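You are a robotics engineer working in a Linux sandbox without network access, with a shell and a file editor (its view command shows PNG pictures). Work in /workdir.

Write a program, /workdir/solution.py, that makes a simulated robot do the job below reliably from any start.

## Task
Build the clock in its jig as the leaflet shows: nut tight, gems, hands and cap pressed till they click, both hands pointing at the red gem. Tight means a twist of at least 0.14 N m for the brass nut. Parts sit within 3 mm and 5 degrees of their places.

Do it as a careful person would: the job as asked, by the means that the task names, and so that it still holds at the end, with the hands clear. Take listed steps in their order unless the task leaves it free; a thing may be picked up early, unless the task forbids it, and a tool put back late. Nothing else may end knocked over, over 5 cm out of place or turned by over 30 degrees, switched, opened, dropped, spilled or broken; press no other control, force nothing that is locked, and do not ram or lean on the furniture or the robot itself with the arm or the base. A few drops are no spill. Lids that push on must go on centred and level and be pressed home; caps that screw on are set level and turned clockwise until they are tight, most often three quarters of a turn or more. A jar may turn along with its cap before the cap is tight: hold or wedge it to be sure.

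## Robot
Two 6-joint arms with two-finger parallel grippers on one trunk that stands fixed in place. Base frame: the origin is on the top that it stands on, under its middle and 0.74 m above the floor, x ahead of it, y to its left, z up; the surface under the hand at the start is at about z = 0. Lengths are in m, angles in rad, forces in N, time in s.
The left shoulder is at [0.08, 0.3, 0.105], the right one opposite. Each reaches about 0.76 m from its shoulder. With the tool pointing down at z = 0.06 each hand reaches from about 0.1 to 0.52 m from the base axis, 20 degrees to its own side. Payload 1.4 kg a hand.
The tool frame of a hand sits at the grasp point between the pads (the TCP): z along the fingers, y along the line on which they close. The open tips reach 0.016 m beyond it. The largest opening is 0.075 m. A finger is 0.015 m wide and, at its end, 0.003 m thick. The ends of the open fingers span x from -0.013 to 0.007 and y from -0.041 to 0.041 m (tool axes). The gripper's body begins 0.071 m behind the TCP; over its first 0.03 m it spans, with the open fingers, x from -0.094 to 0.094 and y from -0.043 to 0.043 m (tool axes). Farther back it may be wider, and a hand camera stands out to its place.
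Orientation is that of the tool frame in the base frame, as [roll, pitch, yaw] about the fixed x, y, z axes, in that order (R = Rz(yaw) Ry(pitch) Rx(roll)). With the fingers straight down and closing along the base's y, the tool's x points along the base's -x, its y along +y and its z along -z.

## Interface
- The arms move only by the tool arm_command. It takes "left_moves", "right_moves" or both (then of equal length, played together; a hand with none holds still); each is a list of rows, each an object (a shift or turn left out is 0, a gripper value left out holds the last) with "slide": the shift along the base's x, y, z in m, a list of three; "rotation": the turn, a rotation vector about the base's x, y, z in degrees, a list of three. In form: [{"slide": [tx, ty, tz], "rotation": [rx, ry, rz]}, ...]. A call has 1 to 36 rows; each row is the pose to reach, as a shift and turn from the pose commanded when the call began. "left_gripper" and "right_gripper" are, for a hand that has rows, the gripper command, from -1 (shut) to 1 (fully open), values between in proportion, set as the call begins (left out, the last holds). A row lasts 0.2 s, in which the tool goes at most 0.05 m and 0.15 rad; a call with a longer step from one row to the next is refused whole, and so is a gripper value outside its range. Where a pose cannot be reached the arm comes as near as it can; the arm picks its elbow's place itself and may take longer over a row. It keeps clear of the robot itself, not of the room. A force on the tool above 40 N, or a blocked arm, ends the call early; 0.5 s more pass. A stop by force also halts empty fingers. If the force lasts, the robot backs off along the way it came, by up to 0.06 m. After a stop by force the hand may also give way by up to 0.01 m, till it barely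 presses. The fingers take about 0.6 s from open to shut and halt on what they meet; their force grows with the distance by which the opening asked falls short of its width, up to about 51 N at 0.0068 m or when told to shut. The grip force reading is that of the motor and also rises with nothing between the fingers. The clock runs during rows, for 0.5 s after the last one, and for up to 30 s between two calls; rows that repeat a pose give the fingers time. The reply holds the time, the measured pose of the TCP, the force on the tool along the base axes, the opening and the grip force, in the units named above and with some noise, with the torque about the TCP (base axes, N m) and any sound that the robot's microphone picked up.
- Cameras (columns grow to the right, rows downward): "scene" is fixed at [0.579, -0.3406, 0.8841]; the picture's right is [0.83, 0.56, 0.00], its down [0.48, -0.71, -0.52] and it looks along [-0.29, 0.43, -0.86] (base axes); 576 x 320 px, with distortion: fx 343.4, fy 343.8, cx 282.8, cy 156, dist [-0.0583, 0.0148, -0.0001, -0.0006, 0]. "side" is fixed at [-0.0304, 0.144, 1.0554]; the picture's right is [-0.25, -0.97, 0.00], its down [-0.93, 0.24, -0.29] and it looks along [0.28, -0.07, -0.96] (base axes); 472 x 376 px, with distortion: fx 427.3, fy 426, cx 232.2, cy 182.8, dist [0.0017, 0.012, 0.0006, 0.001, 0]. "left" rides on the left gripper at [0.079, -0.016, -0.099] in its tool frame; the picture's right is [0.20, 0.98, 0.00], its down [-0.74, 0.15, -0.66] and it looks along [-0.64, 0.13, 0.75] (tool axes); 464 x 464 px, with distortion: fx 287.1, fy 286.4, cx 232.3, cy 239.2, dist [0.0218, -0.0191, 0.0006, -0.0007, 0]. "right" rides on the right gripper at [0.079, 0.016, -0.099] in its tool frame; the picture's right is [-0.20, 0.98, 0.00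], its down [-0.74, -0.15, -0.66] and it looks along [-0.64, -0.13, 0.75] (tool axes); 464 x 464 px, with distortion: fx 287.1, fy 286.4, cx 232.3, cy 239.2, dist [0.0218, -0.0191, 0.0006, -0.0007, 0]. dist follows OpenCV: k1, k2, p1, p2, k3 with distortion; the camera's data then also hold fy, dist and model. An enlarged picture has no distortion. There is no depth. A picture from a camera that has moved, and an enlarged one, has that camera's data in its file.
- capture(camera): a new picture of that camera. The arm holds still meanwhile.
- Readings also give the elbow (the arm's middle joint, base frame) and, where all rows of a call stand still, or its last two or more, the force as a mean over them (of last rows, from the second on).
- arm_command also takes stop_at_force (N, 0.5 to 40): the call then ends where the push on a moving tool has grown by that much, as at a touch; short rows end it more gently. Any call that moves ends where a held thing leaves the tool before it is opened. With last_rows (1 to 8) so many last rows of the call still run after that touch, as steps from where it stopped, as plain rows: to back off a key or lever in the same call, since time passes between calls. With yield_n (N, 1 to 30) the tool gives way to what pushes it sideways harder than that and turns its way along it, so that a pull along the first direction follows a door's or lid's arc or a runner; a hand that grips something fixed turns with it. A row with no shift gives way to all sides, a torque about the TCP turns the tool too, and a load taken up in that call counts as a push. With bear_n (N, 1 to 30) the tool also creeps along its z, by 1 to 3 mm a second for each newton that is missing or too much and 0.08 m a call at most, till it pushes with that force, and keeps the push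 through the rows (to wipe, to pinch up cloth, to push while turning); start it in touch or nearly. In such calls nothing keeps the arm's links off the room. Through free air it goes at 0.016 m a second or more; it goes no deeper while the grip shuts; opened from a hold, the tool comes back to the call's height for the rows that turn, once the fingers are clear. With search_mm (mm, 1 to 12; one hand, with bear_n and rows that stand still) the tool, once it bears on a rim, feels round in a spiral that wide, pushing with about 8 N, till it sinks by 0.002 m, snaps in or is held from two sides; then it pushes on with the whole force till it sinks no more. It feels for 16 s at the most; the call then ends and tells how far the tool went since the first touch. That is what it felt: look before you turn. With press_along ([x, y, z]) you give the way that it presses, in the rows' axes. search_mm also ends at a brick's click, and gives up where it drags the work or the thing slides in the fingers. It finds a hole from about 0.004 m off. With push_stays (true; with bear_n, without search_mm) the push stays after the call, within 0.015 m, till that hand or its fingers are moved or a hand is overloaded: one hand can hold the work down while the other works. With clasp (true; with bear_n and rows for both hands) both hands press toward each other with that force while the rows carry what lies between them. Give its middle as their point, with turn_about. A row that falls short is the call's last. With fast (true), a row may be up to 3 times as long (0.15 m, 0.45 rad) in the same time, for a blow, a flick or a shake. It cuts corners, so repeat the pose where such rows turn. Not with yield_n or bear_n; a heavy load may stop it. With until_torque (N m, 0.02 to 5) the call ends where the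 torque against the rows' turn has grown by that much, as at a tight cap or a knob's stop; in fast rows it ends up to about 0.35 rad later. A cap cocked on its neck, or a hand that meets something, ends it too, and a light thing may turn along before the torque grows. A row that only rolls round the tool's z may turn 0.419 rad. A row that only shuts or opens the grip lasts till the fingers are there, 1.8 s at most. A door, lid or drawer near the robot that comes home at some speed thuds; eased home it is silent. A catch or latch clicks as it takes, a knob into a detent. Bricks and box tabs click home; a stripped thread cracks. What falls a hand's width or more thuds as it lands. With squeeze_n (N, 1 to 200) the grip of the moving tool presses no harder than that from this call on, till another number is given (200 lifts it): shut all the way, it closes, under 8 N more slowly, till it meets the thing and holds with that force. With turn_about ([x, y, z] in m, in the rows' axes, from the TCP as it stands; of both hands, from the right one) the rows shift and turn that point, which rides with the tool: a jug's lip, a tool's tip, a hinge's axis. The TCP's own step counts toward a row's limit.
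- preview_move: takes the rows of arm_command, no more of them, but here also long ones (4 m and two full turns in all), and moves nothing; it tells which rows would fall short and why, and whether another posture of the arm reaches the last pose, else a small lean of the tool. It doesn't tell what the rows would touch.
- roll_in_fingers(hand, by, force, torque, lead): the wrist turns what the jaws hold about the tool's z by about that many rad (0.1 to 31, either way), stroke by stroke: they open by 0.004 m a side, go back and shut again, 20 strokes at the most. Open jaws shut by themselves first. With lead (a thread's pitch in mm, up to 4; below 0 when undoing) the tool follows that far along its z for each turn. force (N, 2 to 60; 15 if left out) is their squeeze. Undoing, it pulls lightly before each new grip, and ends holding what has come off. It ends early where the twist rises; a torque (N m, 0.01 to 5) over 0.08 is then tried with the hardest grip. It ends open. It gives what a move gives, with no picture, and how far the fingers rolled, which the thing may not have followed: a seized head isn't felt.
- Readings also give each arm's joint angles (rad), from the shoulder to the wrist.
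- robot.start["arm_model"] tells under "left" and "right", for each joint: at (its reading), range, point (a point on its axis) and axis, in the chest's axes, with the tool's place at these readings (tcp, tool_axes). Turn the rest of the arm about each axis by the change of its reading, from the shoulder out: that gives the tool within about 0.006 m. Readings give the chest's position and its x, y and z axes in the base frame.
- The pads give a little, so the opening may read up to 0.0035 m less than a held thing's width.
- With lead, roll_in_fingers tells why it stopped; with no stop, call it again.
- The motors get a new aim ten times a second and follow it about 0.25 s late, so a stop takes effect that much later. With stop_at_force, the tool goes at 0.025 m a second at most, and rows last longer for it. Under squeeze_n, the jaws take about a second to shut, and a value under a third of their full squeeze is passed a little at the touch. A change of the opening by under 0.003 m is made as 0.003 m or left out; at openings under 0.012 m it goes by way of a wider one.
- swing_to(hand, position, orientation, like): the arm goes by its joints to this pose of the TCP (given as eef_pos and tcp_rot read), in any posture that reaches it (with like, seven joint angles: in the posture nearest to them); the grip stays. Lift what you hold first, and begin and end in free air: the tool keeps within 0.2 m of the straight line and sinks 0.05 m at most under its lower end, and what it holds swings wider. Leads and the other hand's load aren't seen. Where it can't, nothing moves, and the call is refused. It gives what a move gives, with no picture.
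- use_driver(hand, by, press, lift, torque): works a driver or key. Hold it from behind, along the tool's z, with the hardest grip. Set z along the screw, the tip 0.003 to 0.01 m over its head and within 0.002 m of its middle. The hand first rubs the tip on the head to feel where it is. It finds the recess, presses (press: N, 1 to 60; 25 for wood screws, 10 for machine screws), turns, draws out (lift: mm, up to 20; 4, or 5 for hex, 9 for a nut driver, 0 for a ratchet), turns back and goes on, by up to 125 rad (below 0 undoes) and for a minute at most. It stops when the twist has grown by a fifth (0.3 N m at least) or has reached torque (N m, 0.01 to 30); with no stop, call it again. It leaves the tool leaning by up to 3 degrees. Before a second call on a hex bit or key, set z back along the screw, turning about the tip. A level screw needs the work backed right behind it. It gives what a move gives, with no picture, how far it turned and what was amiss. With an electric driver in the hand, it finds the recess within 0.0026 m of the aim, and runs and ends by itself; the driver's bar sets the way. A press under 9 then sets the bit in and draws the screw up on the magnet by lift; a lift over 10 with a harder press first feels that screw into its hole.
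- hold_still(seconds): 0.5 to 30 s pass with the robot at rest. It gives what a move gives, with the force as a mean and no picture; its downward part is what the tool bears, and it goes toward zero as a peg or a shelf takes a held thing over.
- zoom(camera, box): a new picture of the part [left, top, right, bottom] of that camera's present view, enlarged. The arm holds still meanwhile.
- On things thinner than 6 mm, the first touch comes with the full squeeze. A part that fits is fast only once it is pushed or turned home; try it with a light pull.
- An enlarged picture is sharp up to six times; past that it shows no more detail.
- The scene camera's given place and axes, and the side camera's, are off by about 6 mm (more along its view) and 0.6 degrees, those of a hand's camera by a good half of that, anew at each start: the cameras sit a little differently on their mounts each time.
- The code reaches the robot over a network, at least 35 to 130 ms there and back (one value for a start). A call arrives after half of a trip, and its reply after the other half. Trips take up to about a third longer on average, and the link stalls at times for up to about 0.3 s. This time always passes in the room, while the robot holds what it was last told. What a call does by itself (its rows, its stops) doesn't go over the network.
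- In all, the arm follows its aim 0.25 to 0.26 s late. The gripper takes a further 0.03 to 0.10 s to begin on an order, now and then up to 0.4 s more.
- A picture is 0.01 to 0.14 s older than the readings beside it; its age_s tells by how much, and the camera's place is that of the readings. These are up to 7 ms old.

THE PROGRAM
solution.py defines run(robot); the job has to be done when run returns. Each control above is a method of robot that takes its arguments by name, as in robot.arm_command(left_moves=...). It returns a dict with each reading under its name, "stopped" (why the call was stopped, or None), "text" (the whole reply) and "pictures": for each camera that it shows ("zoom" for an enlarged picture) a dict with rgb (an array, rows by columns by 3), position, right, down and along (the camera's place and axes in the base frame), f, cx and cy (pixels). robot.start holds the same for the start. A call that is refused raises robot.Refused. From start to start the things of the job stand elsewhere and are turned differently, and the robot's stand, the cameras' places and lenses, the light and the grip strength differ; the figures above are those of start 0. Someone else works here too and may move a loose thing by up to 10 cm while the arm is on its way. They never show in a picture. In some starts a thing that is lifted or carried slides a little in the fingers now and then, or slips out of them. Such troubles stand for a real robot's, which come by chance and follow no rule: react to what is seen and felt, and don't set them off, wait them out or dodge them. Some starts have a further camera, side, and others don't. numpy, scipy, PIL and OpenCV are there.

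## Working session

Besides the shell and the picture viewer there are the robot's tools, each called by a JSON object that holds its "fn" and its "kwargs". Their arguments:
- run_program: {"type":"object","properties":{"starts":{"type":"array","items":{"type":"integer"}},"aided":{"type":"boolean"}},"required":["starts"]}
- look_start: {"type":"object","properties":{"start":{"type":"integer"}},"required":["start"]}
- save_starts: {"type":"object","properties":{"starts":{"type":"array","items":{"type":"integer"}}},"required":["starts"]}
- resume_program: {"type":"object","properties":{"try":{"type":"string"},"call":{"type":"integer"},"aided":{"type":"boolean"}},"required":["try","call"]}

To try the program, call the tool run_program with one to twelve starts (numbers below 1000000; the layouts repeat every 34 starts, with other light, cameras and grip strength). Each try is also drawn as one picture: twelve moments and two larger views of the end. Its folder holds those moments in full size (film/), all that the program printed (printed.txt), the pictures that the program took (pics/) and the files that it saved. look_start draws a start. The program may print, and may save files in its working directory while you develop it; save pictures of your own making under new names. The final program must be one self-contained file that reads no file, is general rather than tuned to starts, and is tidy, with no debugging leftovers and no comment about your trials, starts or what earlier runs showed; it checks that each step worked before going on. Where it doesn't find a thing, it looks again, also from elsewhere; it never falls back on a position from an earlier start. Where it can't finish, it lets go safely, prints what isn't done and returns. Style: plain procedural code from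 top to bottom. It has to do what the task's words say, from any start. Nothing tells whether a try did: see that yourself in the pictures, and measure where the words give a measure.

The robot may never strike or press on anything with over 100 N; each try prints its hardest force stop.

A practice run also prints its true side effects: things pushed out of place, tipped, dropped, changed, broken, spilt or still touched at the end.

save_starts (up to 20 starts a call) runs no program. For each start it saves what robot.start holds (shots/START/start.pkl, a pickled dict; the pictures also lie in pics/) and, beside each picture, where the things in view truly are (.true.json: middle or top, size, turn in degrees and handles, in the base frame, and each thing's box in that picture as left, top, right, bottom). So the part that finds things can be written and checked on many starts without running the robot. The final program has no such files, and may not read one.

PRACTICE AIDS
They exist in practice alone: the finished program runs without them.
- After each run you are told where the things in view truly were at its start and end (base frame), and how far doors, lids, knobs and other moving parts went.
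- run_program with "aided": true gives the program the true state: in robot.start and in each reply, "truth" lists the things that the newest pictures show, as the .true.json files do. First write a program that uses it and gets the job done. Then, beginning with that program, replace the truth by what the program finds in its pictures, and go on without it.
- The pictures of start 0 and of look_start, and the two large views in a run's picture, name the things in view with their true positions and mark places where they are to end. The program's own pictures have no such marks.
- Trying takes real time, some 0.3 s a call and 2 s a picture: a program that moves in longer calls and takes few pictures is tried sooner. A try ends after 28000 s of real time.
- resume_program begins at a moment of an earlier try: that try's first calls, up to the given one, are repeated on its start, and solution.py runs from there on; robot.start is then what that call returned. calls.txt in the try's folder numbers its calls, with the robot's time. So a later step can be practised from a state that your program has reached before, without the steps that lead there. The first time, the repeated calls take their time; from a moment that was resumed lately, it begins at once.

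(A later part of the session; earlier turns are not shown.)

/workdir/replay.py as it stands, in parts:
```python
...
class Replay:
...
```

View /workdir/v/a.png

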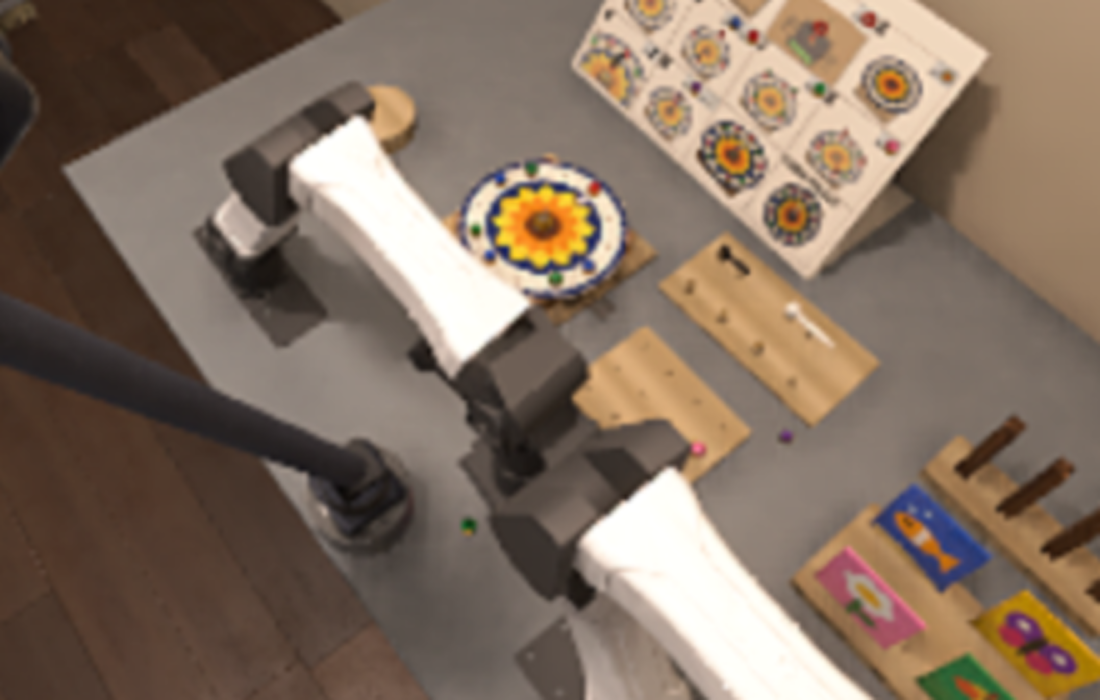

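```bash
cd /workdir && grep CHECKPOINT runs/027_start1/log.txt runs/027_start2/log.txt; cat > k4.py <<'E'
import glob,re,collections
from replay import Replay
for d in sorted(glob.glob('runs/02[3-8]_start*')):
    try: R=Replay(d.split('/')[1])
    except Exception as e: print(d,'x'); continue
    cnt=collections.Counter(); first={}
    for i,c in enumerate(R.calls):
        if isinstance(c[2],dict):
            for l in c[2]['text'].split('\n'):
                if 'out of reach' in l or 'leant' in l or 'blocked' in l:
                    k=re.sub(r'[-\d.]+','#',l); k=re.sub(r'(row #[,;]? ?)+','',k)[:150]; cnt[k]+=1; first.setdefault(k,[]).append(i+1)
    print(d,len(R.calls))
    for k,v in cnt.most_common(6): print('    ',v,k,first[k][:6])
E
python3 k4.py; nproc; free -g | head -2
```

```text
runs/027_start1/log.txt:[42 135s] CHECKPOINT survey
runs/027_start1/log.txt:[79 254s] CHECKPOINT movement
runs/027_start1/log.txt:[106 301s] CHECKPOINT rubber washer
runs/027_start1/log.txt:[137 380s] CHECKPOINT dial on
runs/027_start1/log.txt:[145 405s] CHECKPOINT dial
runs/027_start1/log.txt:[174 495s] CHECKPOINT steel washer
runs/027_start1/log.txt:[208 568s] CHECKPOINT nut on
runs/027_start1/log.txt:[281 1206s] CHECKPOINT nut
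runs/027_start1/log.txt:[302 1246s] CHECKPOINT red gem
runs/027_start2/log.txt:[41 138s] CHECKPOINT survey
runs/027_start2/log.txt:[74 230s] CHECKPOINT movement
runs/027_start2/log.txt:[95 282s] CHECKPOINT rubber washer
runs/027_start2/log.txt:[128 362s] CHECKPOINT dial on
runs/027_start2/log.txt:[136 385s] CHECKPOINT dial
runs/027_start2/log.txt:[208 721s] CHECKPOINT steel washer
runs/027_start2/log.txt:[228 768s] CHECKPOINT nut on
runs/027_start2/log.txt:[295 1282s] CHECKPOINT nut
runs/027_start2/log.txt:[313 1328s] CHECKPOINT red gem
runs/023_start0 86
runs/024_start0 13
runs/025_start0 12
runs/026_start0 122
     1 right hand out of reach, approached as far as the arm can: (: the arm can't take that pose from this posture; short by # m and # rad) [27]
runs/027_start1 425
runs/027_start16 142
runs/027_start2 390
runs/027_start6 113
     3 the left upper arm leant on something, up to # N [111, 112, 113]
runs/028_start1 3109
     2689 left hand out of reach, approached as far as the arm can: (: the arm would meet the other arm; short by # m and # rad) [95, 96, 97, 98, 99, 100]
     2636 the right upper arm leant on something, up to # N [227, 228, 229, 230, 231, 232]
     55 the left forearm leant on something, up to # N [95, 96, 97, 98, 99, 100]
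2
               total        used        free      shared  buff/cache   available
Mem:               3           0           3           0           0           3
```

```bash
cd /workdir && cat src/35_table.py src/40_survey.py src/50_search.py
```

```text
# ---------------------------------------------------------------- what lies on the table, as a map of heights

MAP_CORNER, MAP_CELLS = np.array([-0.2, -0.9]), (1100, 1800)
POSTS = [(-32, 81), (-32, 31), (-32, -19), (-32, -69), (28, 86), (28, -14)]
ROBOT_FEET = [lathe(None, (52, 0), (52, 30)), lathe(None, (35, 0), (35, 400)),
              *[piece for y in (300, -300) for piece in (prism(None, oblong(20, 100, y - 102, y + 102), 0, 5), lathe(None, (48, 0), (48, 200), at=(60, y)))]]
# What stands with a thing without being part of its shape. The leaflet leans behind the jig, the lantern kit stands to its right.
AROUND = {
    "base": [prism(None, oblong(-14, 14, -116, 116), 0, 8),
             *[prism(None, oblong(185 + 0.3 * z, 400, -190, 290), 0, z + 20) for z in range(0, 300, 20)],
             prism(None, oblong(-80, 400, -900, -425), 0, 18), prism(None, oblong(-70, 400, -900, -440), 0, 135), prism(None, oblong(110, 400, -900, -440), 0, 175)],
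    "board": [lathe(None, (6, 8), (6, 18), at=at) for at in POSTS],
}

things = []


def all_of(kind):
    return [thing for thing in things if thing.kind == kind]


def loose(*kinds):
    return [thing for thing in things if thing.kind in kinds and not thing.fixed]


def all_but(thing):
    return [rest for rest in things if rest is not thing]


def the(kind):
    if not all_of(kind):
        raise Trouble(f"the {kind} was not found")
    return all_of(kind)[0]


def note(kind, T):
    things.append(Record(kind=kind, T=T, fixed=False, misses=0))
    return things[-1]


def forget(thing):
    things[:] = all_but(thing)


def cells(points):
    return np.clip(np.round((np.asarray(points)[..., :2] - MAP_CORNER) / MM), 0, np.array(MAP_CELLS) - 1).astype(np.int32)


def height_map(among, widen=0.0):
    """The greatest height over each square mm, with every outline widened."""
    bodies = [piece.points for piece in ROBOT_FEET] + [
        placed(thing.T, piece.points) for thing in among for piece in SHAPES[thing.kind] + AROUND.get(thing.kind, []) if piece.planes is not None]
    heights = np.zeros(MAP_CELLS, np.float32)
    for points in sorted(bodies, key=lambda points: points[:, 2].max()):
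        outline = cv2.convexHull(cells(points)[:, ::-1].copy())
        cv2.fillConvexPoly(heights, outline, points[:, 2].max())
        if widen:
            cv2.polylines(heights, [outline], True, points[:, 2].max(), int(2 * widen / MM))
    return heights


def height_at(heights, points):
    at = cells(points)
    return heights[at[..., 0], at[..., 1]]


# ---------------------------------------------------------------- finding the large things

# Colour by which it is first spotted, height of that colour, height of its foot, turns to try in degrees.
LARGE = {
    "dial": ("yellow", 0.034, PEDESTAL_TOP, range(0, 30, 6)),
    "base": ("oak", BASE_TOP, 0.0, range(-18, 19, 6)),
    "tray": ("pine", TRAY_TOP, 0.0, range(-90, 90, 9)),
    "board": ("pine", BOARD_TOP, 0.0, range(-45, 46, 6)),
}
ROUGH, LEVEL = [6 * DEG] * 3 + [0.03] * 3, [1 * DEG, 1 * DEG, 6 * DEG, 0.01, 0.01, 4 * MM]


def learn_colour_cast(views):
    """Takes the grey of the table as white."""
    pixels = np.concatenate([view.raw[:len(view.raw) // (3 if view.gripper else 1):3, ::3].reshape(-1, 3) for view in views])
    pixels = pixels[pixels.max(1) > np.percentile(pixels.max(1), 30)] + 1
    grey = np.median(pixels[np.ptp(pixels, axis=1) < 0.25 * pixels.max(1)], axis=0)
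    for _ in range(2):
        grey = np.median(pixels[np.ptp(np.log(pixels / grey), axis=1) < 0.1], axis=0)
    table_colour[views[0].camera] = grey.astype(np.float32)


def patches(view, colour, z, least, most, sureness=0.6):
    """The middles of the patches of this colour that show between least and most square mm if they lie at height z."""
    mask = (likeness(view.rgb, colour, (25, 25)) > sureness) * open_pixels(view)
    _, _, stats, middles = cv2.connectedComponentsWithStats(mask)
    keep = np.nonzero(stats[1:, 4] > 3)[0] + 1
    points = on_plane(view, middles[keep], z) if len(keep) else []
    return [p for p, count in zip(points, stats[keep, 4]) if least < count * (pixel_size(view, p) / MM) ** 2 < most
            and -0.03 < p[0] < 0.6 and np.linalg.norm(p - view.eye) < (0.65 if view.gripper else 1.5)]


def share_in_sight(view, shape, T):
    return np.mean(in_sight(view, outline_of(view, shape, T, 100)[0]))


def twelve_o_clock(view, T):
    """The dial's pose with x toward its white triangle, or None where that doesn't show."""
    turns = [T @ level((0, 0, 0), hour * np.pi / 6) for hour in range(12)]
    spots = np.array([placed(t, [[56 * MM, 0, 4 * MM]])[0] for t in turns])
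    white = sample(view, project(view, spots)[None])[0].min(1) * in_sight(view, spots)
    best, second = np.argsort(-white)[:2]
    return turns[best] if white[best] > max(0.7, 1.7 * white[second]) else None


def fit_large(view, kind, starts, slack, reach):
    found = max((fit([view], SHAPES[kind], T, slack, reach) for T in starts), key=lambda f: f.quality)
    return found if found.quality > (0.4 if kind == "dial" else 0.5) and share_in_sight(view, SHAPES[kind], found.T) > 0.55 else None


def refind(view, kind, T, slack, reach):
    """Looks for the thing within reach of T."""
    if (T[:3, 3] - view.eye) @ view.T[:3, 2] < 0.05 or share_in_sight(view, SHAPES[kind], T) < 0.45:
        return None
    if reach < 10 * MM:
        return fit_large(view, kind, [T], slack, reach)
    starts = [T @ level([0, 0, z * slack[5]], a * DEG) for z in (-0.7, 0, 0.7) for a in (-7, 0, 7)]
    ranked = match(view, SHAPES[kind], starts, grid([reach, reach, 0], reach / 6), reach / 6)
    return fit_large(view, kind, [T for _, T in ranked[:3]], slack, reach / 2.5)


def spot_large(view, kind, slack, taken):
    """Looks for the thing anywhere in the view where the map of heights is not taken."""
    colour, top, foot, turns = LARGE[kind]
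    results = []
    for seed in patches(view, colour, top, 900, 50000):
        if height_at(taken, seed) == 0:
            starts = [level([*seed[:2], foot], a * DEG) for a in turns]
            score, best = match(view, SHAPES[kind], starts, grid([0.07, 0.07, 0], 0.01), 0.01, 80)[0]
            results.append(score > 0.15 and height_at(taken, best[:3, 3]) == 0 and refind(view, kind, best, slack, 0.03))
    found = max(filter(None, results), key=lambda f: f.quality, default=None)
    if found and kind == "dial":
        T = twelve_o_clock(view, found.T)
        found = None if T is None else fit_large(view, kind, [T], slack, 2 * MM)
    return found


def flat_at(T, z):
    return level([*T[:2, 3], z], yaw_of(T))


def find_large(views, kind, slack):
    """Notes the thing where most of the views show it."""
    taken = height_map(things)
    sightings = [(view, found) for view in views if (found := spot_large(view, kind, slack, taken))]
    groups = [[(view, other) for view, other in sightings if np.linalg.norm((found.T - other.T)[:2, 3]) < 2 * slack[3]
               and abs(wrap(yaw_of(found.T) - yaw_of(other.T))) < 15 * DEG] for _, found in sightings]
    if groups:
        group = max(groups, key=lambda group: sum(found.quality ** 3 for _, found in group))
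        thing = note(kind, flat_at(max(group, key=lambda entry: entry[1].quality)[1].T, LARGE[kind][2]))
        for view, found in group:
            add_fix(view, thing, found)
        calibrate()


def take_bearings(views, reaches):
    """Calibrates the arms on the large things in these views."""
    for reach in reaches:
        fixes.clear()
        for view in map(refreshed, views):
            for thing in things:
                slack = [2 * DEG] * 3 + [0.01] * 3 if reach < 10 * MM else [4 * DEG] * 3 + [0.02] * 3
                found = thing.kind in LARGE and refind(view, thing.kind, thing.T, slack, reach)
                if found:
                    add_fix(view, thing, found)
        calibrate()
    for view in views:
        refreshed(view)


# ---------------------------------------------------------------- looking round

surveyed = []
fallen = set()


def look_from_above(hand, point, aside=0.0):
    T = viewpoint(hand, point, room_around(things), aside=aside)
    if T is None:
        return None
    park(partner(hand))
    travel(hand, T)
    return take(hand)


def search(kinds, near, seen=(), within=1.0):
    """Looks over the table, nearest to a point first, till one more thing of these kinds is noted."""
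    spots = [0.28, the("base").T[1, 3], 0] + grid([0.24, 0.44, 0], 0.04)
    spots[:, 2] = height_at(floor_map(), spots)
    spots = spots[(spots[:, 2] < 0.05) & (np.linalg.norm((spots - near)[:, :2], axis=1) < within)]
    views, known = list(seen), len(loose(*kinds))
    while len(loose(*kinds)) == known:
        for view in views:
            sight = spots - view.eye
            spots = spots[~(in_sight(view, spots, 8 * MM) & (np.linalg.norm(sight, axis=1) < 0.31) & (unit(sight) @ view.T[:3, 2] > 0.8))]
        if not len(spots):
            return False
        spots = spots[np.argsort(np.linalg.norm((spots - near)[:, :2], axis=1))]
        spot, spots = spots[0], spots[1:]
        hand = min(HANDS, key=lambda hand: abs(np.linalg.norm(spot - ARM_BASE[hand]) - 0.25))
        views = list(filter(None, [look_from_above(hand, spot)]))
        for kind in set(kinds) & set(LARGE):
            find_large(views, kind, LEVEL)
        find_small(views, set(kinds) & fallen)
        log("search", kinds, spot / MM, len(views), [(thing.kind, where(thing.T)) for thing in loose(*kinds)])
    return True


def survey():
    """Calibrates both arms and their cameras, and notes where everything lies."""
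    for hand in HANDS:
        mount_given[hand] = inverse(read_pose[hand]) @ camera_pose(robot.start["pictures"][hand])
        first = view_of(hand, robot.start["pictures"][hand])
        lenses[hand] = Record(K=first.K, dist=first.dist, size=np.array(first.rgb.shape[1::-1]))
        follow(hand, [shifted(tool(hand), [-0.03, 0, 0.15 - tool(hand)[2, 3]])], gap=FULL_GAP)
    views = []
    for hand, bearings in (("right", (-10, 30, 70)), ("left", (-70, -30, 10, 50))):
        for bearing in np.array(bearings) * DEG:
            travel(hand, pose(hand_turn(bearing, 3 * DEG), placed(level(ARM_BASE[hand], bearing), [0.21, 0, 0.175])))
            views.append(take(hand))
        own = views[-len(bearings):]
        learn_colour_cast(own)
        find_fingers([refreshed(view) for view in own])
        if hand == "right":
            park(hand)
    for kind in ("base", "tray", "dial"):
        find_large([refreshed(view) for view in views], kind, ROUGH)
    base = the("base").T[:3, 3]
    dial = the("dial").T[:3, 3] if all_of("dial") else base + [0.04, 0.27, 0.03]
    tray = the("tray").T[:3, 3] + TRAY_TOP * UP if all_of("tray") else base + [-0.04, -0.23, 0]
    board = base + [0.12, -0.24, BOARD_TOP]
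    for hand, point, aside in (("left", dial, 50), ("left", dial, -40), ("left", base + BASE_TOP * UP, 50), ("left", base + BASE_TOP * UP, -50),
                               ("left", tray, 0), ("left", board, 0), ("right", base + BASE_TOP * UP, 0), ("right", tray, -50),
                               ("right", tray, 50), ("right", board, 0), ("right", board + [-0.09, -0.13, 0], 0)):
        views += filter(None, [look_from_above(hand, point, aside * DEG)])
    take_bearings(views, (0.03, 6 * MM))
    for kind, near in (("dial", dial), ("tray", tray), ("board", board)):
        if not all_of(kind):
            find_large(views[7:], kind, LEVEL)
    take_bearings(views, (3 * MM,))
    for kind, near in (("dial", dial), ("tray", tray), ("board", board)):
        if not all_of(kind):
            search([kind], near)
    the("base").fixed = True
    find_small(views)
    log("survey", [(thing.kind, where(thing.T)) for thing in things])
    surveyed.extend(views)
```

```bash
cd /workdir && cat src/45_small.py; cat replay.py
```

```text
# ---------------------------------------------------------------- finding the small parts

GEMS = ("red gem", "blue gem", "green gem", "pink gem", "gem")  # the last is one whose colour does not show
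POINTED = ("movement", "hour hand", "minute hand")
# Colour by which a part is first spotted, least and most square mm of it, tilts in degrees at which the part may rest.
SMALL = {
    "movement": ("label", 150, 1000, [0]),
    "rubber washer": ("rubber", 200, 700, [0]),
    "steel washer": ("steel", 100, 500, [0]),
    "hour hand": ("black", 150, 900, [0]),
    "minute hand": ("pale", 150, 900, [0]),
    "cap": ("purple", 12, 200, [0, 90, 125, 180]),
    **{kind: (kind.split()[0], 12, 300, [0, 31, 90, 118, 134, 180]) for kind in GEMS[:4]},
    "nut": ("brass", 130, 700, [0]),
    "gem": ("brass", 60, 400, [90, 118, 134, 180]),
}


def waist(kind):
    """The middle of the band by which the part is gripped, in its own frame."""
    return UP * {"movement": 25, "rubber washer": 2, "steel washer": 1}.get(kind, 4) * MM


def centre(thing):
    return placed(thing.T, waist(thing.kind))


def floor_map():
    return height_map([thing for thing in things if thing.kind not in SMALL])


def waist_height(kind, rotation, floor):
    """How high the waist of the part is when it rests on the floor."""
    in_hole = kind in GEMS and rotation[2, 2] > 0.97 and floor > BOARD_TOP + MM
    return floor + rotation[2] @ waist(kind) - (0 if in_hole else np.min(corners_of(kind) @ rotation[2]))


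def by_waist(kind, rotation, point):
    return pose(rotation, point - rotation @ waist(kind))


def ways_to_rest(view, kind, point, floors):
    """The poses in which the part may lie on the line of sight to the point."""
    under = height_at(floors, point + grid([5 * MM, 5 * MM, 0], 5 * MM))
    floor = float(np.median(under) if kind in GEMS + ("cap", "movement") else under.max())
    turns = [turn(UP * yaw * DEG) @ turn([0, tilt * DEG, 0]) for tilt in SMALL[kind][3]
             for yaw in range(0, 360, 8 if kind in POINTED else 20 if tilt % 180 else 360)]
    return [by_waist(kind, R, on_plane(view, project(view, point), waist_height(kind, R, floor))[0]) for R in turns]


def overlay(view, kind, starts, reach):
    """Slides a drawing of each start over the picture. For each: the share of it that its colours fill, and the pose there."""
    middle, span = placed(starts[0], waist(kind)), np.linalg.norm(corners_of(kind) - waist(kind), axis=1).max()
    size = pixel_size(view, middle)
    zoom = size / max(span / 26, reach / 60)
    half, slide = int(1.3 * span / size * zoom) + 4, int(reach / size * zoom) + 1
    offsets = np.arange(-half - slide, half + slide + 1) / zoom
    pixels = (project(view, middle) + np.stack(np.meshgrid(offsets, offsets), -1)).astype(np.float32)
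    rgb = cv2.remap(cv2.GaussianBlur(view.rgb, (0, 0), 0.4 / min(zoom, 1)), pixels, None, cv2.INTER_LINEAR, borderMode=cv2.BORDER_REPLICATE)
    counts = cv2.remap(open_pixels(view), pixels, None, cv2.INTER_NEAREST)
    colours = sorted({piece.colour for piece in SHAPES[kind]} - {None})
    likes = [likeness(rgb, colour, (11, 11)) for colour in colours]
    glare = np.clip(rgb.min(-1) - 2, -1, 0)
    votes = [np.clip(4 * (like - min(np.median(like * counts), 0.5)) - 1, glare, 1) * counts for like in likes]
    results = []
    for T in starts:
        drawing, anchor = np.zeros((2 * half + 1, 2 * half + 1), np.uint8), placed(T, waist(kind))
        from_above = (view.eye - anchor) @ T[:3, 2] > 0
        for piece in SHAPES[kind] if from_above else [piece for piece in SHAPES[kind][::-1] if piece.planes is not None]:
            corners = ((project(view, placed(T, piece.points)) - project(view, anchor)) * zoom * 0.97 + half) * 16
            cv2.fillConvexPoly(drawing, cv2.convexHull(corners.astype(np.int32)), (colours + [None]).index(piece.colour) + 1, cv2.LINE_8, 4)
        total = 0
        for i, vote in enumerate(votes):
            region = (drawing == i + 1).astype(np.float32)
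            ring = cv2.dilate(region, np.ones((5, 5), np.uint8)) - region
            total = total + cv2.matchTemplate(vote, region, cv2.TM_CCORR) - cv2.matchTemplate(np.maximum(vote, 0), ring, cv2.TM_CCORR)
        best = np.array(np.unravel_index(total.argmax(), total.shape)[::-1])
        results.append((total.max(), np.sum((drawing > 0) & (drawing <= len(colours))), shifted(T, view.T[:3, :2] @ (best - slide) * size / zoom)))
    area = np.mean([area for _, area, _ in results])
    return sorted(((total / area, T) for total, _, T in results), key=lambda entry: -entry[0])


def grounded(view, found, floors):
    """The found pose, slid along the line of sight onto the likeliest floor."""
    point, R = centre(found), found.T[:3, :3]
    doubt = 2 * MM + 10 * pixel_size(view, point)
    options = []
    for floor in np.unique(height_at(floors, point + grid([0.024, 0.024, 0], 3 * MM))):
        moved = on_plane(view, project(view, point), waist_height(found.kind, R, floor))[0]
        over = np.any(height_at(floors, moved + grid([3 * MM, 3 * MM, 0], 3 * MM)) == floor)
        options.append((((moved[2] - point[2]) / doubt) ** 2 + 12 * (not over) - min(floor, 0.05) / (6 * MM), moved))
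    return by_waist(found.kind, R, min(options, key=lambda option: option[0])[1])


def fit_small(view, kind, T, slack, reach, axes=np.eye(3), expected=None, size_doubt=0.01):
    """Fits the part about its waist. The score tells how well its colours fill its outline."""
    offset = pose(None, waist(kind))
    shape = [Record(colour=piece.colour, points=piece.points - waist(kind),
                    planes=None if piece.planes is None else piece.planes @ offset) for piece in SHAPES[kind]]
    found = fit([view], shape, T @ offset, slack, reach, axes, 200, None if expected is None else expected @ offset, size_doubt)
    found.T, found.kind = found.T @ inverse(offset), kind
    found.score = overlay(view, kind, [found.T], 0)[0][0]
    return found


def gem_colour(view, T):
    """The kind of the gem at T by the colour of as much of its dome as shows."""
    dome = np.concatenate([circle(r * MM, z * MM) for r, z in ((7.1, 9.6), (6.2, 11.4), (4.6, 13), (2, 13.4))])
    points = placed(T, dome[~blocked(placed(inverse(T), view.eye), dome, SHAPES["gem"], -0.05 * MM)])
    points = points[in_sight(view, points)]
    if len(points) < 4:
        return "gem"
    rgb = sample(view, project(view, points)[None])
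    shares = [likeness(rgb, colour).mean() for colour in ("red", "blue", "green", "pink")]
    return GEMS[int(np.argmax(shares + [0.25]))]


def locate(view, kind, starts, reach, floors):
    """The best fit of a resting part that lies within reach of one of these poses, or None. sunk: how far under its floor it seems."""
    ranked = overlay(view, kind, starts, reach)
    if ranked[0][0] < 0.12:
        return None
    sharp = pixel_size(view, starts[0][:3, 3]) < 0.35 * MM
    tilt = 4 * DEG if sharp and kind not in POINTED else 0.5 * DEG
    slack = [tilt, tilt, 10 * DEG] + [4 * MM if sharp else 1 * MM] * 3
    found = max((fit_small(view, kind, T, slack, (2.2 if kind in POINTED else 1.5) * MM, size_doubt=0.005) for _, T in ranked[:3 if sharp else 1]),
                key=lambda found: found.quality + found.score)
    resting = grounded(view, found, floors)
    slack = [0.3 * tilt, 0.3 * tilt, 10 * DEG, 8 * MM, 8 * MM, (2.5 if sharp else 1) * MM]
    found = fit_small(view, kind, found.T if sharp else resting, slack, 1.2 * MM, expected=resting, size_doubt=0.01 if sharp else 0.025)
    found.sunk = (resting - found.T)[2] @ [*waist(kind), 1]
    if kind in GEMS:
        found.kind = gem_colour(view, found.T)
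    least = 0.25 if kind in GEMS[:4] + ("cap",) else 0.45
    return found if found.quality > least and found.score > 0.15 and share_in_sight(view, SHAPES[kind], found.T) > 0.7 else None


def noted_near(view, point, radius):
    """Whether a part is already noted close to the line of sight to the point."""
    ray = unit(point - view.eye)
    return any(np.linalg.norm(np.cross(placed(thing.T, piece.points.mean(0)) - view.eye, ray)) < radius
               for thing in things if thing.kind in SMALL for piece in SHAPES[thing.kind])


def find_small(views, fallen=()):
    """Notes the parts that the views show, going by the clearest sightings first. Only the fallen kinds are sought on the clock."""
    floors = floor_map()
    seeds = [(kind == "gem", pixel_size(view, seed) / unit(view.eye - seed)[2], view, kind, seed) for view in views
             for kind, (colour, least, most, _) in SMALL.items() if kind in GEMS or not all_of(kind)
             for seed in patches(view, colour, 0.016, least, most) if pixel_size(view, seed) < 1.15 * MM]
    for _, _, view, kind, seed in sorted(seeds, key=lambda entry: entry[:2]):
        highest = 0.05 if kind in fallen else 0.02
        if kind not in GEMS and all_of(kind) or height_at(floors, seed) > highest or noted_near(view, seed, 11 * MM):
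            continue
        found = locate(view, kind, ways_to_rest(view, kind, seed, floors), 0.036 if kind in POINTED else 0.007, floors)
        if found and found.T[2, 3] < highest + 0.015 and not noted_near(view, centre(found), 9 * MM):
            note(found.kind, shifted(found.T, found.sunk * UP))
# offline replay of a recorded try: from replay import *; R=Replay('009_start0'); G=R.load(); G['run'](R)
import pickle,glob,os,sys,cv2,numpy as np,re
np.set_printoptions(precision=2,suppress=True,linewidth=170)
class Ended(BaseException): pass
class Replay:
    class Refused(Exception): pass
    def __init__(s,run,stop=None):
        s.dir='/workdir/runs/'+run; f=open(s.dir+'/rec.pkl','rb'); s.start=pickle.load(f); s.calls=[]; s.stop=stop
        try:
            while 1: s.calls.append(pickle.load(f))
        except EOFError: pass
        pics=sorted((p for p in glob.glob(s.dir+'/pics/*.png') if not os.path.basename(p).startswith('000')),key=lambda p:int(os.path.basename(p).split('_')[0]))
        idx=[i for i,c in enumerate(s.calls) if isinstance(c[2],dict) and c[2]['pictures']]
        s.pic=dict(zip(idx[::-1],pics[::-1])); s.i=0
    def reply(s,n):
        r=s.calls[n-1][2]
        if isinstance(r,str): raise s.Refused(r)
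        return {**r,'pictures':{k:{**p,'rgb':cv2.imread(s.pic[n-1])[:,:,::-1].copy()} for k,p in r['pictures'].items()}}
    def __getattr__(s,name):
        def f(**a):
            if s.i>=len(s.calls) or s.i==s.stop: raise Ended('end')
            if s.calls[s.i][0]!=name: raise Ended(f'call {s.i+1}: {name} for {s.calls[s.i][0]}')
            s.i+=1; return s.reply(s.i)
        return f
def play(run,stop=None,source=None):
    """runs the recorded program (or source) up to call stop; returns its globals and the locals of the frames"""
    R=Replay(run,stop); os.makedirs('/tmp/rp',exist_ok=True); os.chdir('/tmp/rp'); G={'__name__':'sol'}
    src=source or R.dir+'/solution.py'; exec(compile(open(src).read(),src,'exec'),G); L={}
    try: G['run'](R)
    except Ended as e:
        print('ended:',e); tb=e.__traceback__
        while tb: L[tb.tb_frame.f_code.co_name]=dict(tb.tb_frame.f_locals); tb=tb.tb_next
    os.chdir('/workdir'); return R,G,L
```

```bash
cd /workdir && cat m1.py && python3 m1.py 028_start1 "[59,68,69,73,74,78]" 300 6; cat src/30_vision.py
```

```text
# m1.py run "[calls]" [size] [cols]: raw pictures
from vis import *
R=state(sys.argv[1]); ims=[]; sz=int(sys.argv[3]) if len(sys.argv)>3 else 320
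for n in eval(sys.argv[2],{'P':pictures_of(R)}):
    v=view_at(R,n); ims.append(text(cv2.resize(draw(v,[]),(sz,sz),interpolation=cv2.INTER_AREA),f'{n} {v.camera[0]}'))
mont(ims,'v/a.png',int(sys.argv[4]) if len(sys.argv)>4 else 5)


# ---------------------------------------------------------------- pictures

# Hue and its spread in degrees; saturation where it starts, is full, and ends; brightness from and to (the table's is 1).
COLOURS = {
    "red": (358, 13, 0.40, 0.65, 2, 0.2, 9), "pink": (340, 15, 0.12, 0.32, 0.7, 0.45, 9),
    "blue": (222, 18, 0.20, 0.50, 2, 0.15, 9), "green": (135, 30, 0.15, 0.45, 2, 0.1, 9),
    "purple": (282, 26, 0.15, 0.42, 2, 0.15, 9), "label": (108, 16, 0.30, 0.55, 2, 0.35, 9),
    "rubber": (5, 11, 0.45, 0.70, 2, 0.3, 9), "brass": (40, 14, 0.22, 0.82, 2, 0.15, 9),
    "steel": (0, 999, -1, 0, 0.27, 0.3, 9), "black": (0, 999, -1, 0, 0.4, 0, 0.55), "white": (0, 999, -1, 0, 0.22, 0.85, 9),
    "pine": (35, 10, 0.18, 0.32, 0.55, 0.4, 9), "oak": (29, 8, 0.40, 0.56, 0.78, 0.25, 9),
    "navy": (228, 25, 0.15, 0.40, 2, 0.1, 1.3), "yellow": (56, 14, 0.22, 0.50, 2, 0.4, 9),
    "orange": (29, 13, 0.30, 0.58, 2, 0.6, 9), "brown": (20, 13, 0.30, 0.55, 2, 0.1, 1.0),
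}

mount_given = {}
mount_error = {hand: np.zeros(6) for hand in HANDS}
table_colour = {}


def camera_pose(picture):
    axes = np.array([picture["right"], picture["down"], picture["along"]], float).T
    return pose(Rotation.from_matrix(axes).as_matrix(), picture["position"])


def mount(hand):
    return nudged(np.eye(4), mount_error[hand]) @ mount_given[hand]


def view_of(camera, picture):
    view = Record(camera=camera, raw=picture["rgb"].astype(np.float32), given=camera_pose(picture),
                  K=np.array([[picture["f"], 0, picture["cx"]], [0, picture.get("fy", picture["f"]), picture["cy"]], [0, 0, 1]]),
                  dist=np.array(picture.get("dist", np.zeros(5)), float), gap=reading.get(camera + "_finger_gap"))
    return refreshed(view)


def refreshed(view):
    """Applies what is known by now of the arm, the camera's mount and its colour cast."""
    view.rgb = view.raw / table_colour.get(view.camera, np.float32(130))
    view.T, view.gripper = view.given, []
    if view.camera in HANDS:
        view.q = motor_angles(view.camera, view.given @ inverse(mount_given[view.camera]))
        view.tool = pose_at(view.camera, view.q)
        view.T = view.tool @ mount(view.camera)
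        view.gripper = gripper_shape(view.gap)
    view.eye = view.T[:3, 3]
    return view


def project(view, points):
    local = (np.asarray(points, float) - view.eye) @ view.T[:3, :3]
    flat = local[..., :2] / np.maximum(local[..., 2:], 1e-3)
    x, y = flat[..., 0], flat[..., 1]
    k1, k2, p1, p2 = view.dist[:4]
    r2 = np.minimum(x * x + y * y, 2.0)
    grow = 1 + k1 * r2 + k2 * r2 * r2
    bent = np.stack([x * grow + 2 * p1 * x * y + p2 * (r2 + 2 * x * x), y * grow + 2 * p2 * x * y + p1 * (r2 + 2 * y * y)], -1)
    return bent * view.K.diagonal()[:2] + view.K[:2, 2]


def on_plane(view, pixels, z):
    flat = cv2.undistortPoints(np.asarray(pixels, float).reshape(-1, 1, 2), view.K, view.dist).reshape(-1, 2)
    rays = np.c_[flat, np.ones(len(flat))] @ view.T[:3, :3].T
    return view.eye + rays * ((z - view.eye[2]) / np.minimum(rays[:, 2:], -1e-3))


def pixel_size(view, point):
    return max((point - view.eye) @ view.T[:3, 2], 0.02) / view.K[0, 0]


def sample(view, pixels):
    pixels = pixels.astype(np.float32)
    return cv2.remap(view.rgb, pixels[..., 0], pixels[..., 1], cv2.INTER_LINEAR, borderMode=cv2.BORDER_REPLICATE)


def likeness(rgb, colour, window=(1, 99)):
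    """From 0 to 1: how well each pixel has this colour. Pale is what is whiter than its surroundings in the window."""
    if colour == "pale":
        tone = np.log(rgb.min(-1) + 0.05).astype(np.float32)
        return np.clip((tone - cv2.morphologyEx(tone, cv2.MORPH_OPEN, np.ones(window, np.uint8)) - 0.08) / 0.25, 0, 1)
    hue, spread, faint, full, vivid, dark, bright = COLOURS[colour]
    h, s, v = np.moveaxis(cv2.cvtColor(np.ascontiguousarray(rgb, np.float32), cv2.COLOR_RGB2HSV), -1, 0)
    v = np.log(np.maximum(v, 0.01))
    margins = [(spread - np.abs((h - hue + 180) % 360 - 180)) / 6, (s - faint) / (full - faint) - 0.5, (vivid - s) / 0.12,
               (v - float(np.log(dark + 0.002))) / 0.5, (float(np.log(bright)) - v) / 0.5]
    return np.clip(np.min(margins, axis=0) + 0.5, 0, 1)


def blocked(eye, points, solids, margin=0.0, reach=1.0):
    """Which of the lines of sight from the eye to the points meet one of the solids."""
    hit = np.zeros(len(points), bool)
    for piece in solids:
        if piece.planes is not None:
            rate = (points - eye) @ piece.planes[:, :3].T + 1e-15
            crossing = (margin - piece.planes[:, 3] - piece.planes[:, :3] @ eye) / rate
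            hit |= np.where(rate < 0, crossing, 0).max(1) < np.minimum(np.where(rate > 0, crossing, 9).min(1), reach)
    return hit


def in_sight(view, points, margin=0.7 * MM):
    pixels = project(view, points)
    seen = np.all((pixels > 2) & (pixels < np.array(view.rgb.shape[1::-1]) - 3), axis=1)
    if view.gripper:
        back = inverse(view.tool)
        seen[seen] = ~blocked(placed(back, view.eye), placed(back, points[seen]), view.gripper, margin)
    return seen


# ---------------------------------------------------------------- fitting a shape to a picture

def outline_of(view, shape, T, count=300):
    """Points on the edges of the shape that face the camera, with their outward normals in the picture and colours."""
    eye = placed(inverse(T), view.eye)
    loops = []
    for piece in shape:
        corners = piece.points
        if piece.planes is not None:
            corners = corners[cv2.convexHull(project(view, placed(T, corners)).astype(np.float32), clockwise=True, returnPoints=False)[:, 0]]
        elif eye[2] < corners[0, 2]:
            continue
        corners = np.r_[corners, corners[:1]]
        loops.append((piece, corners, np.r_[0, np.cumsum(np.linalg.norm(np.diff(corners, axis=0), axis=1))]))
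    spacing = max(sum(way[-1] for _, _, way in loops) / count, 1.5 * pixel_size(view, T[:3, 3]))
    points, normals, colours = [], [], []
    for piece, corners, way in loops:
        at = np.arange(min(spacing, way[-1]) / 2, way[-1], spacing)
        here, ahead = (np.stack([np.interp(s, way, c) for c in corners.T], 1) for s in (at, at + 0.01 * MM))
        others = [other for other in shape if other is not piece]
        free = ~blocked(eye, here, others, -0.1 * MM)
        if piece.colour:
            free &= ~blocked(eye, here, [other for other in others if other.colour == piece.colour and piece.planes is not None], 0.1 * MM, 9)
        along = unit(project(view, placed(T, ahead[free])) - project(view, placed(T, here[free])))
        points.append(placed(T, here[free]))
        normals.append(along[:, ::-1] * [-1, 1])
        colours += [piece.colour or ""] * free.sum()
    return np.concatenate(points), np.concatenate(normals), np.array(colours)


def grid(reach, step):
    """Shifts within reach along each axis."""
    axes = [np.arange(-np.floor(r / step + 0.01), np.floor(r / step + 0.01) + 1) * step for r in reach]
    return np.stack(np.meshgrid(*axes), -1).reshape(-1, 3)


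def open_pixels(view):
    """1 where the picture shows something other than the gripper."""
    mask = np.ones(view.rgb.shape[:2], np.uint8)
    for piece in view.gripper:
        cv2.fillConvexPoly(mask, cv2.convexHull(project(view, placed(view.tool, piece.points)).round().astype(np.int32)), 0)
    return cv2.erode(mask, np.ones((5, 5), np.uint8))


def match(view, shape, starts, shifts, step, count=120):
    """Tries each start with each shift. For each start: how well the colours fill the outline, and the best pose."""
    width = max(0.7 * step / pixel_size(view, starts[0][:3, 3]), 1.0)
    visible = open_pixels(view).astype(np.float32)
    maps = {colour: cv2.GaussianBlur(likeness(view.rgb, colour), (0, 0), 0.5 * width) for colour in {piece.colour for piece in shape} - {None}}
    found = []
    for T in starts:
        points, normals, colours = outline_of(view, shape, T, count)
        total, seen = 0.0, 0.0
        for colour in set(colours) - {""}:
            pixels = project(view, points[colours == colour] + shifts[:, None]).astype(np.float32)
            across = (normals[colours == colour] * width).astype(np.float32)
            inner, outer, shown = (cv2.remap(image, at, None, cv2.INTER_LINEAR) for image, at in
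                                   ((maps[colour], pixels - across), (maps[colour], pixels + across), (visible, pixels)))
            total, seen = total + np.sum((inner - outer) * shown, axis=1), seen + shown.sum(1)
        score = total / np.maximum(seen, 0.6 * np.sum(colours != ""))
        found.append((score.max(), shifted(T, shifts[score.argmax()])))
    return sorted(found, key=lambda entry: -entry[0])


def seek_edges(view, pixels, normals, colours, reach):
    """How far along each normal the picture's edge lies, within reach, and from 0 to 1 how clear it is."""
    step = max(reach / 8, 0.5)
    half, side = max(int(round(0.9 / step)), 1), 6
    offsets = np.arange(-int(reach / step) - 1 - side, int(reach / step) + 2 + side) * step
    lines = pixels[:, None] + normals[:, None] * offsets[:, None]
    rgb = np.mean([sample(view, lines + k * step * normals[:, None, ::-1] * [-1, 1]) for k in (-1, 0, 1)], axis=0)
    tone = np.log(rgb + 0.12)
    tone -= 0.6 * tone.mean(-1, keepdims=True)
    score = np.linalg.norm(np.roll(tone, half, 1) - np.roll(tone, -half, 1), axis=-1)[:, side:-side]
    weight = np.full(score.shape, 0.7)
    for colour in set(colours) - {""}:
        like = likeness(rgb[colours == colour], colour)
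        fall = np.mean([np.roll(like, k, 1) - np.roll(like, -k, 1) for k in range(half, side + 1)], axis=0)[:, side:-side]
        weight[colours == colour] = np.clip(0.15 + 1.7 * fall, 0.02, 1)
    offsets, rows = offsets[side:-side], np.arange(len(score))
    peaks = (score[:, 1:-1] >= score[:, :-2]) & (score[:, 1:-1] >= score[:, 2:])
    strength = (score / (score + 0.08) * weight)[:, 1:-1] * peaks
    best = np.argmax(strength * np.exp(-0.7 * (offsets[1:-1] / reach) ** 2), axis=1)
    before, peak, after = (score[rows, best + i] for i in range(3))
    fraction = np.clip(0.5 * (after - before) / (2 * peak - before - after + 1e-9), -0.5, 0.5)
    return offsets[best + 1] + fraction * step, np.clip(1.6 * strength[rows, best], 0, 1)


def fit(views, shape, start, slack, reach, axes=np.eye(3), count=300, expected=None, size_doubt=0.0):
    """Moves the shape from start till its edges lie on those in the views.

    slack: how far (rad and m, about and along the axes) it may lie from the expected pose, or else from start.
    reach: how far edges are sought at first. The result's quality runs from 0 to 1.
    """
    prior = np.eye(8)  # the last two unknowns are how much blur swells all outlines, and how much larger the thing looks than it is
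    prior[:6, :6] = np.kron(np.eye(2), axes.T) / np.asarray(slack)[:, None]
    T = start
    for scale in (1, 1, 0.6, 0.4, 0.25, 0.15, 0.1, 0.1):
        rows, misses, weights, spans = [], [], [], []
        for view in views:
            points, normals, colours = outline_of(view, shape, T, count)
            seen = in_sight(view, points)
            if seen.sum() < 8:
                continue
            points, normals, colours = points[seen], normals[seen], colours[seen]
            pixels = project(view, points)
            size = pixel_size(view, T[:3, 3])
            span = max(scale * reach / size, 1.5, 0.6 * MM / size)
            miss, clear = seek_edges(view, pixels, normals, colours, span)
            slope = np.stack([np.sum((project(view, points + 1e-5 * e) - pixels) * normals, 1) for e in np.eye(3)], 1) / 1e-5
            noise = max(0.7, 0.12 * MM / size)
            arms = points - T[:3, 3]
            swell = np.full(len(slope), max(0.2, 0.1 * MM / size))
            rows.append(np.c_[np.cross(arms, slope), slope, swell, size_doubt * np.sum(arms * slope, axis=1)] / noise)
            misses.append(miss / noise)
            weights.append(clear)
            spans.append(np.full(len(miss), span / noise))
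        if not rows:
            return Record(T=start, quality=0.0, knowledge=np.zeros((6, 6)))
        rows, misses, weights, spans = (np.concatenate(part) for part in (rows, misses, weights, spans))
        move, pull = np.zeros(8), prior.T @ prior @ np.r_[difference(start if expected is None else expected, T), 0, 0]
        for _ in range(4):
            trust = weights / (1 + ((misses - rows @ move) / (0.35 * spans)) ** 2)
            knowledge = rows.T @ (rows * trust[:, None])
            move = np.linalg.solve(knowledge + prior.T @ prior, rows.T @ (trust * misses) + pull)
        T = nudged(T, move)
    return Record(T=T, quality=float(np.mean(trust)), knowledge=knowledge[:6, :6])


# ---------------------------------------------------------------- calibration

fixes = []


def find_fingers(views):
    """Sets the camera's place on its hand by where the finger tips show."""
    shifts = []
    for view in views:
        tips, T, bare = view.gripper[:2], view.tool, Record(**{**vars(view), "gripper": []})
        start = match(bare, tips, [T], grid([0.010, 0.010, 0.020], 2 * MM) @ view.T[:3, :3].T, 2 * MM)[0][1]
        found = fit([bare], tips, start, [1e-4] * 3 + [0.01] * 3, 2.5 * MM)
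        if found.quality > 0.45:
            shifts.append((inverse(found.T) @ T)[:3, 3])
    if not shifts:
        raise Trouble(f"the {views[0].camera} camera does not show the fingers")
    mount_error[views[0].camera][3:] += np.median(shifts, axis=0)


def add_fix(view, thing, found):
    """Keeps where a view showed a thing that lies level at a known height."""
    spread = [0.2 * DEG] * 3 + [1 * MM + 0.003 * np.linalg.norm(found.T[:3, 3] - view.eye)] * 3
    covariance = 6 * np.linalg.inv(found.knowledge + np.eye(6)) + np.diag(spread) ** 2
    fixes.append(Record(hand=view.camera, q=view.q, thing=thing,
                        seen=inverse(view.T) @ found.T, weight=np.linalg.inv(np.linalg.cholesky(covariance))))


def calibrate():
    """Finds the errors of the arms and the tilts of their cameras with which all fixes agree, and where the things then lie."""
    seen = list({id(fix.thing): fix.thing for fix in fixes}.values())
    index = {id(thing): 30 + 3 * i for i, thing in enumerate(seen)}
    likely = np.tile(np.r_[[2.5 * DEG] * 6, [0.8 * DEG] * 2, 0.1 * DEG, [4 * MM] * 3, [0.3 * DEG] * 3], 2)

    def place(x, thing):
        i = index[id(thing)]
        return level([x[i], x[i + 1], thing.T[2, 3]], x[i + 2])

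    def misses(x):
        errors = {hand: x[15 * i:15 * i + 15] for i, hand in enumerate(HANDS)}
        feet = {hand: foot_of(hand, errors[hand][:12]) for hand in HANDS}
        mounts = {hand: pose(turn(errors[hand][12:]), mount_error[hand][3:]) @ mount_given[hand] for hand in HANDS}
        shown = np.array([feet[fix.hand] @ forward(fix.q + errors[fix.hand][:6]) @ mounts[fix.hand] @ fix.seen for fix in fixes])
        meant = np.array([place(x, fix.thing) for fix in fixes])
        apart = np.c_[turn_of(shown[:, :3, :3] @ meant[:, :3, :3].transpose(0, 2, 1)), (shown - meant)[:, :3, 3]]
        return np.concatenate([x[:30] / likely] + [fix.weight @ d for fix, d in zip(fixes, apart)])

    if not fixes:
        return
    x = np.concatenate([np.r_[arm_error[hand], mount_error[hand][:3]] for hand in HANDS] + [[*thing.T[:2, 3], yaw_of(thing.T)] for thing in seen])
    for loss in ("soft_l1", "cauchy"):
        x = least_squares(misses, x, loss=loss, f_scale=2.0, x_scale=0.01, max_nfev=15, ftol=1e-4).x
    for i, hand in enumerate(HANDS):
        arm_error[hand], mount_error[hand][:3] = x[15 * i:15 * i + 12], x[15 * i + 12:15 * i + 15]
    for thing in seen:
        thing.T = place(x, thing)
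    return misses(x)[30:].reshape(-1, 6)
```

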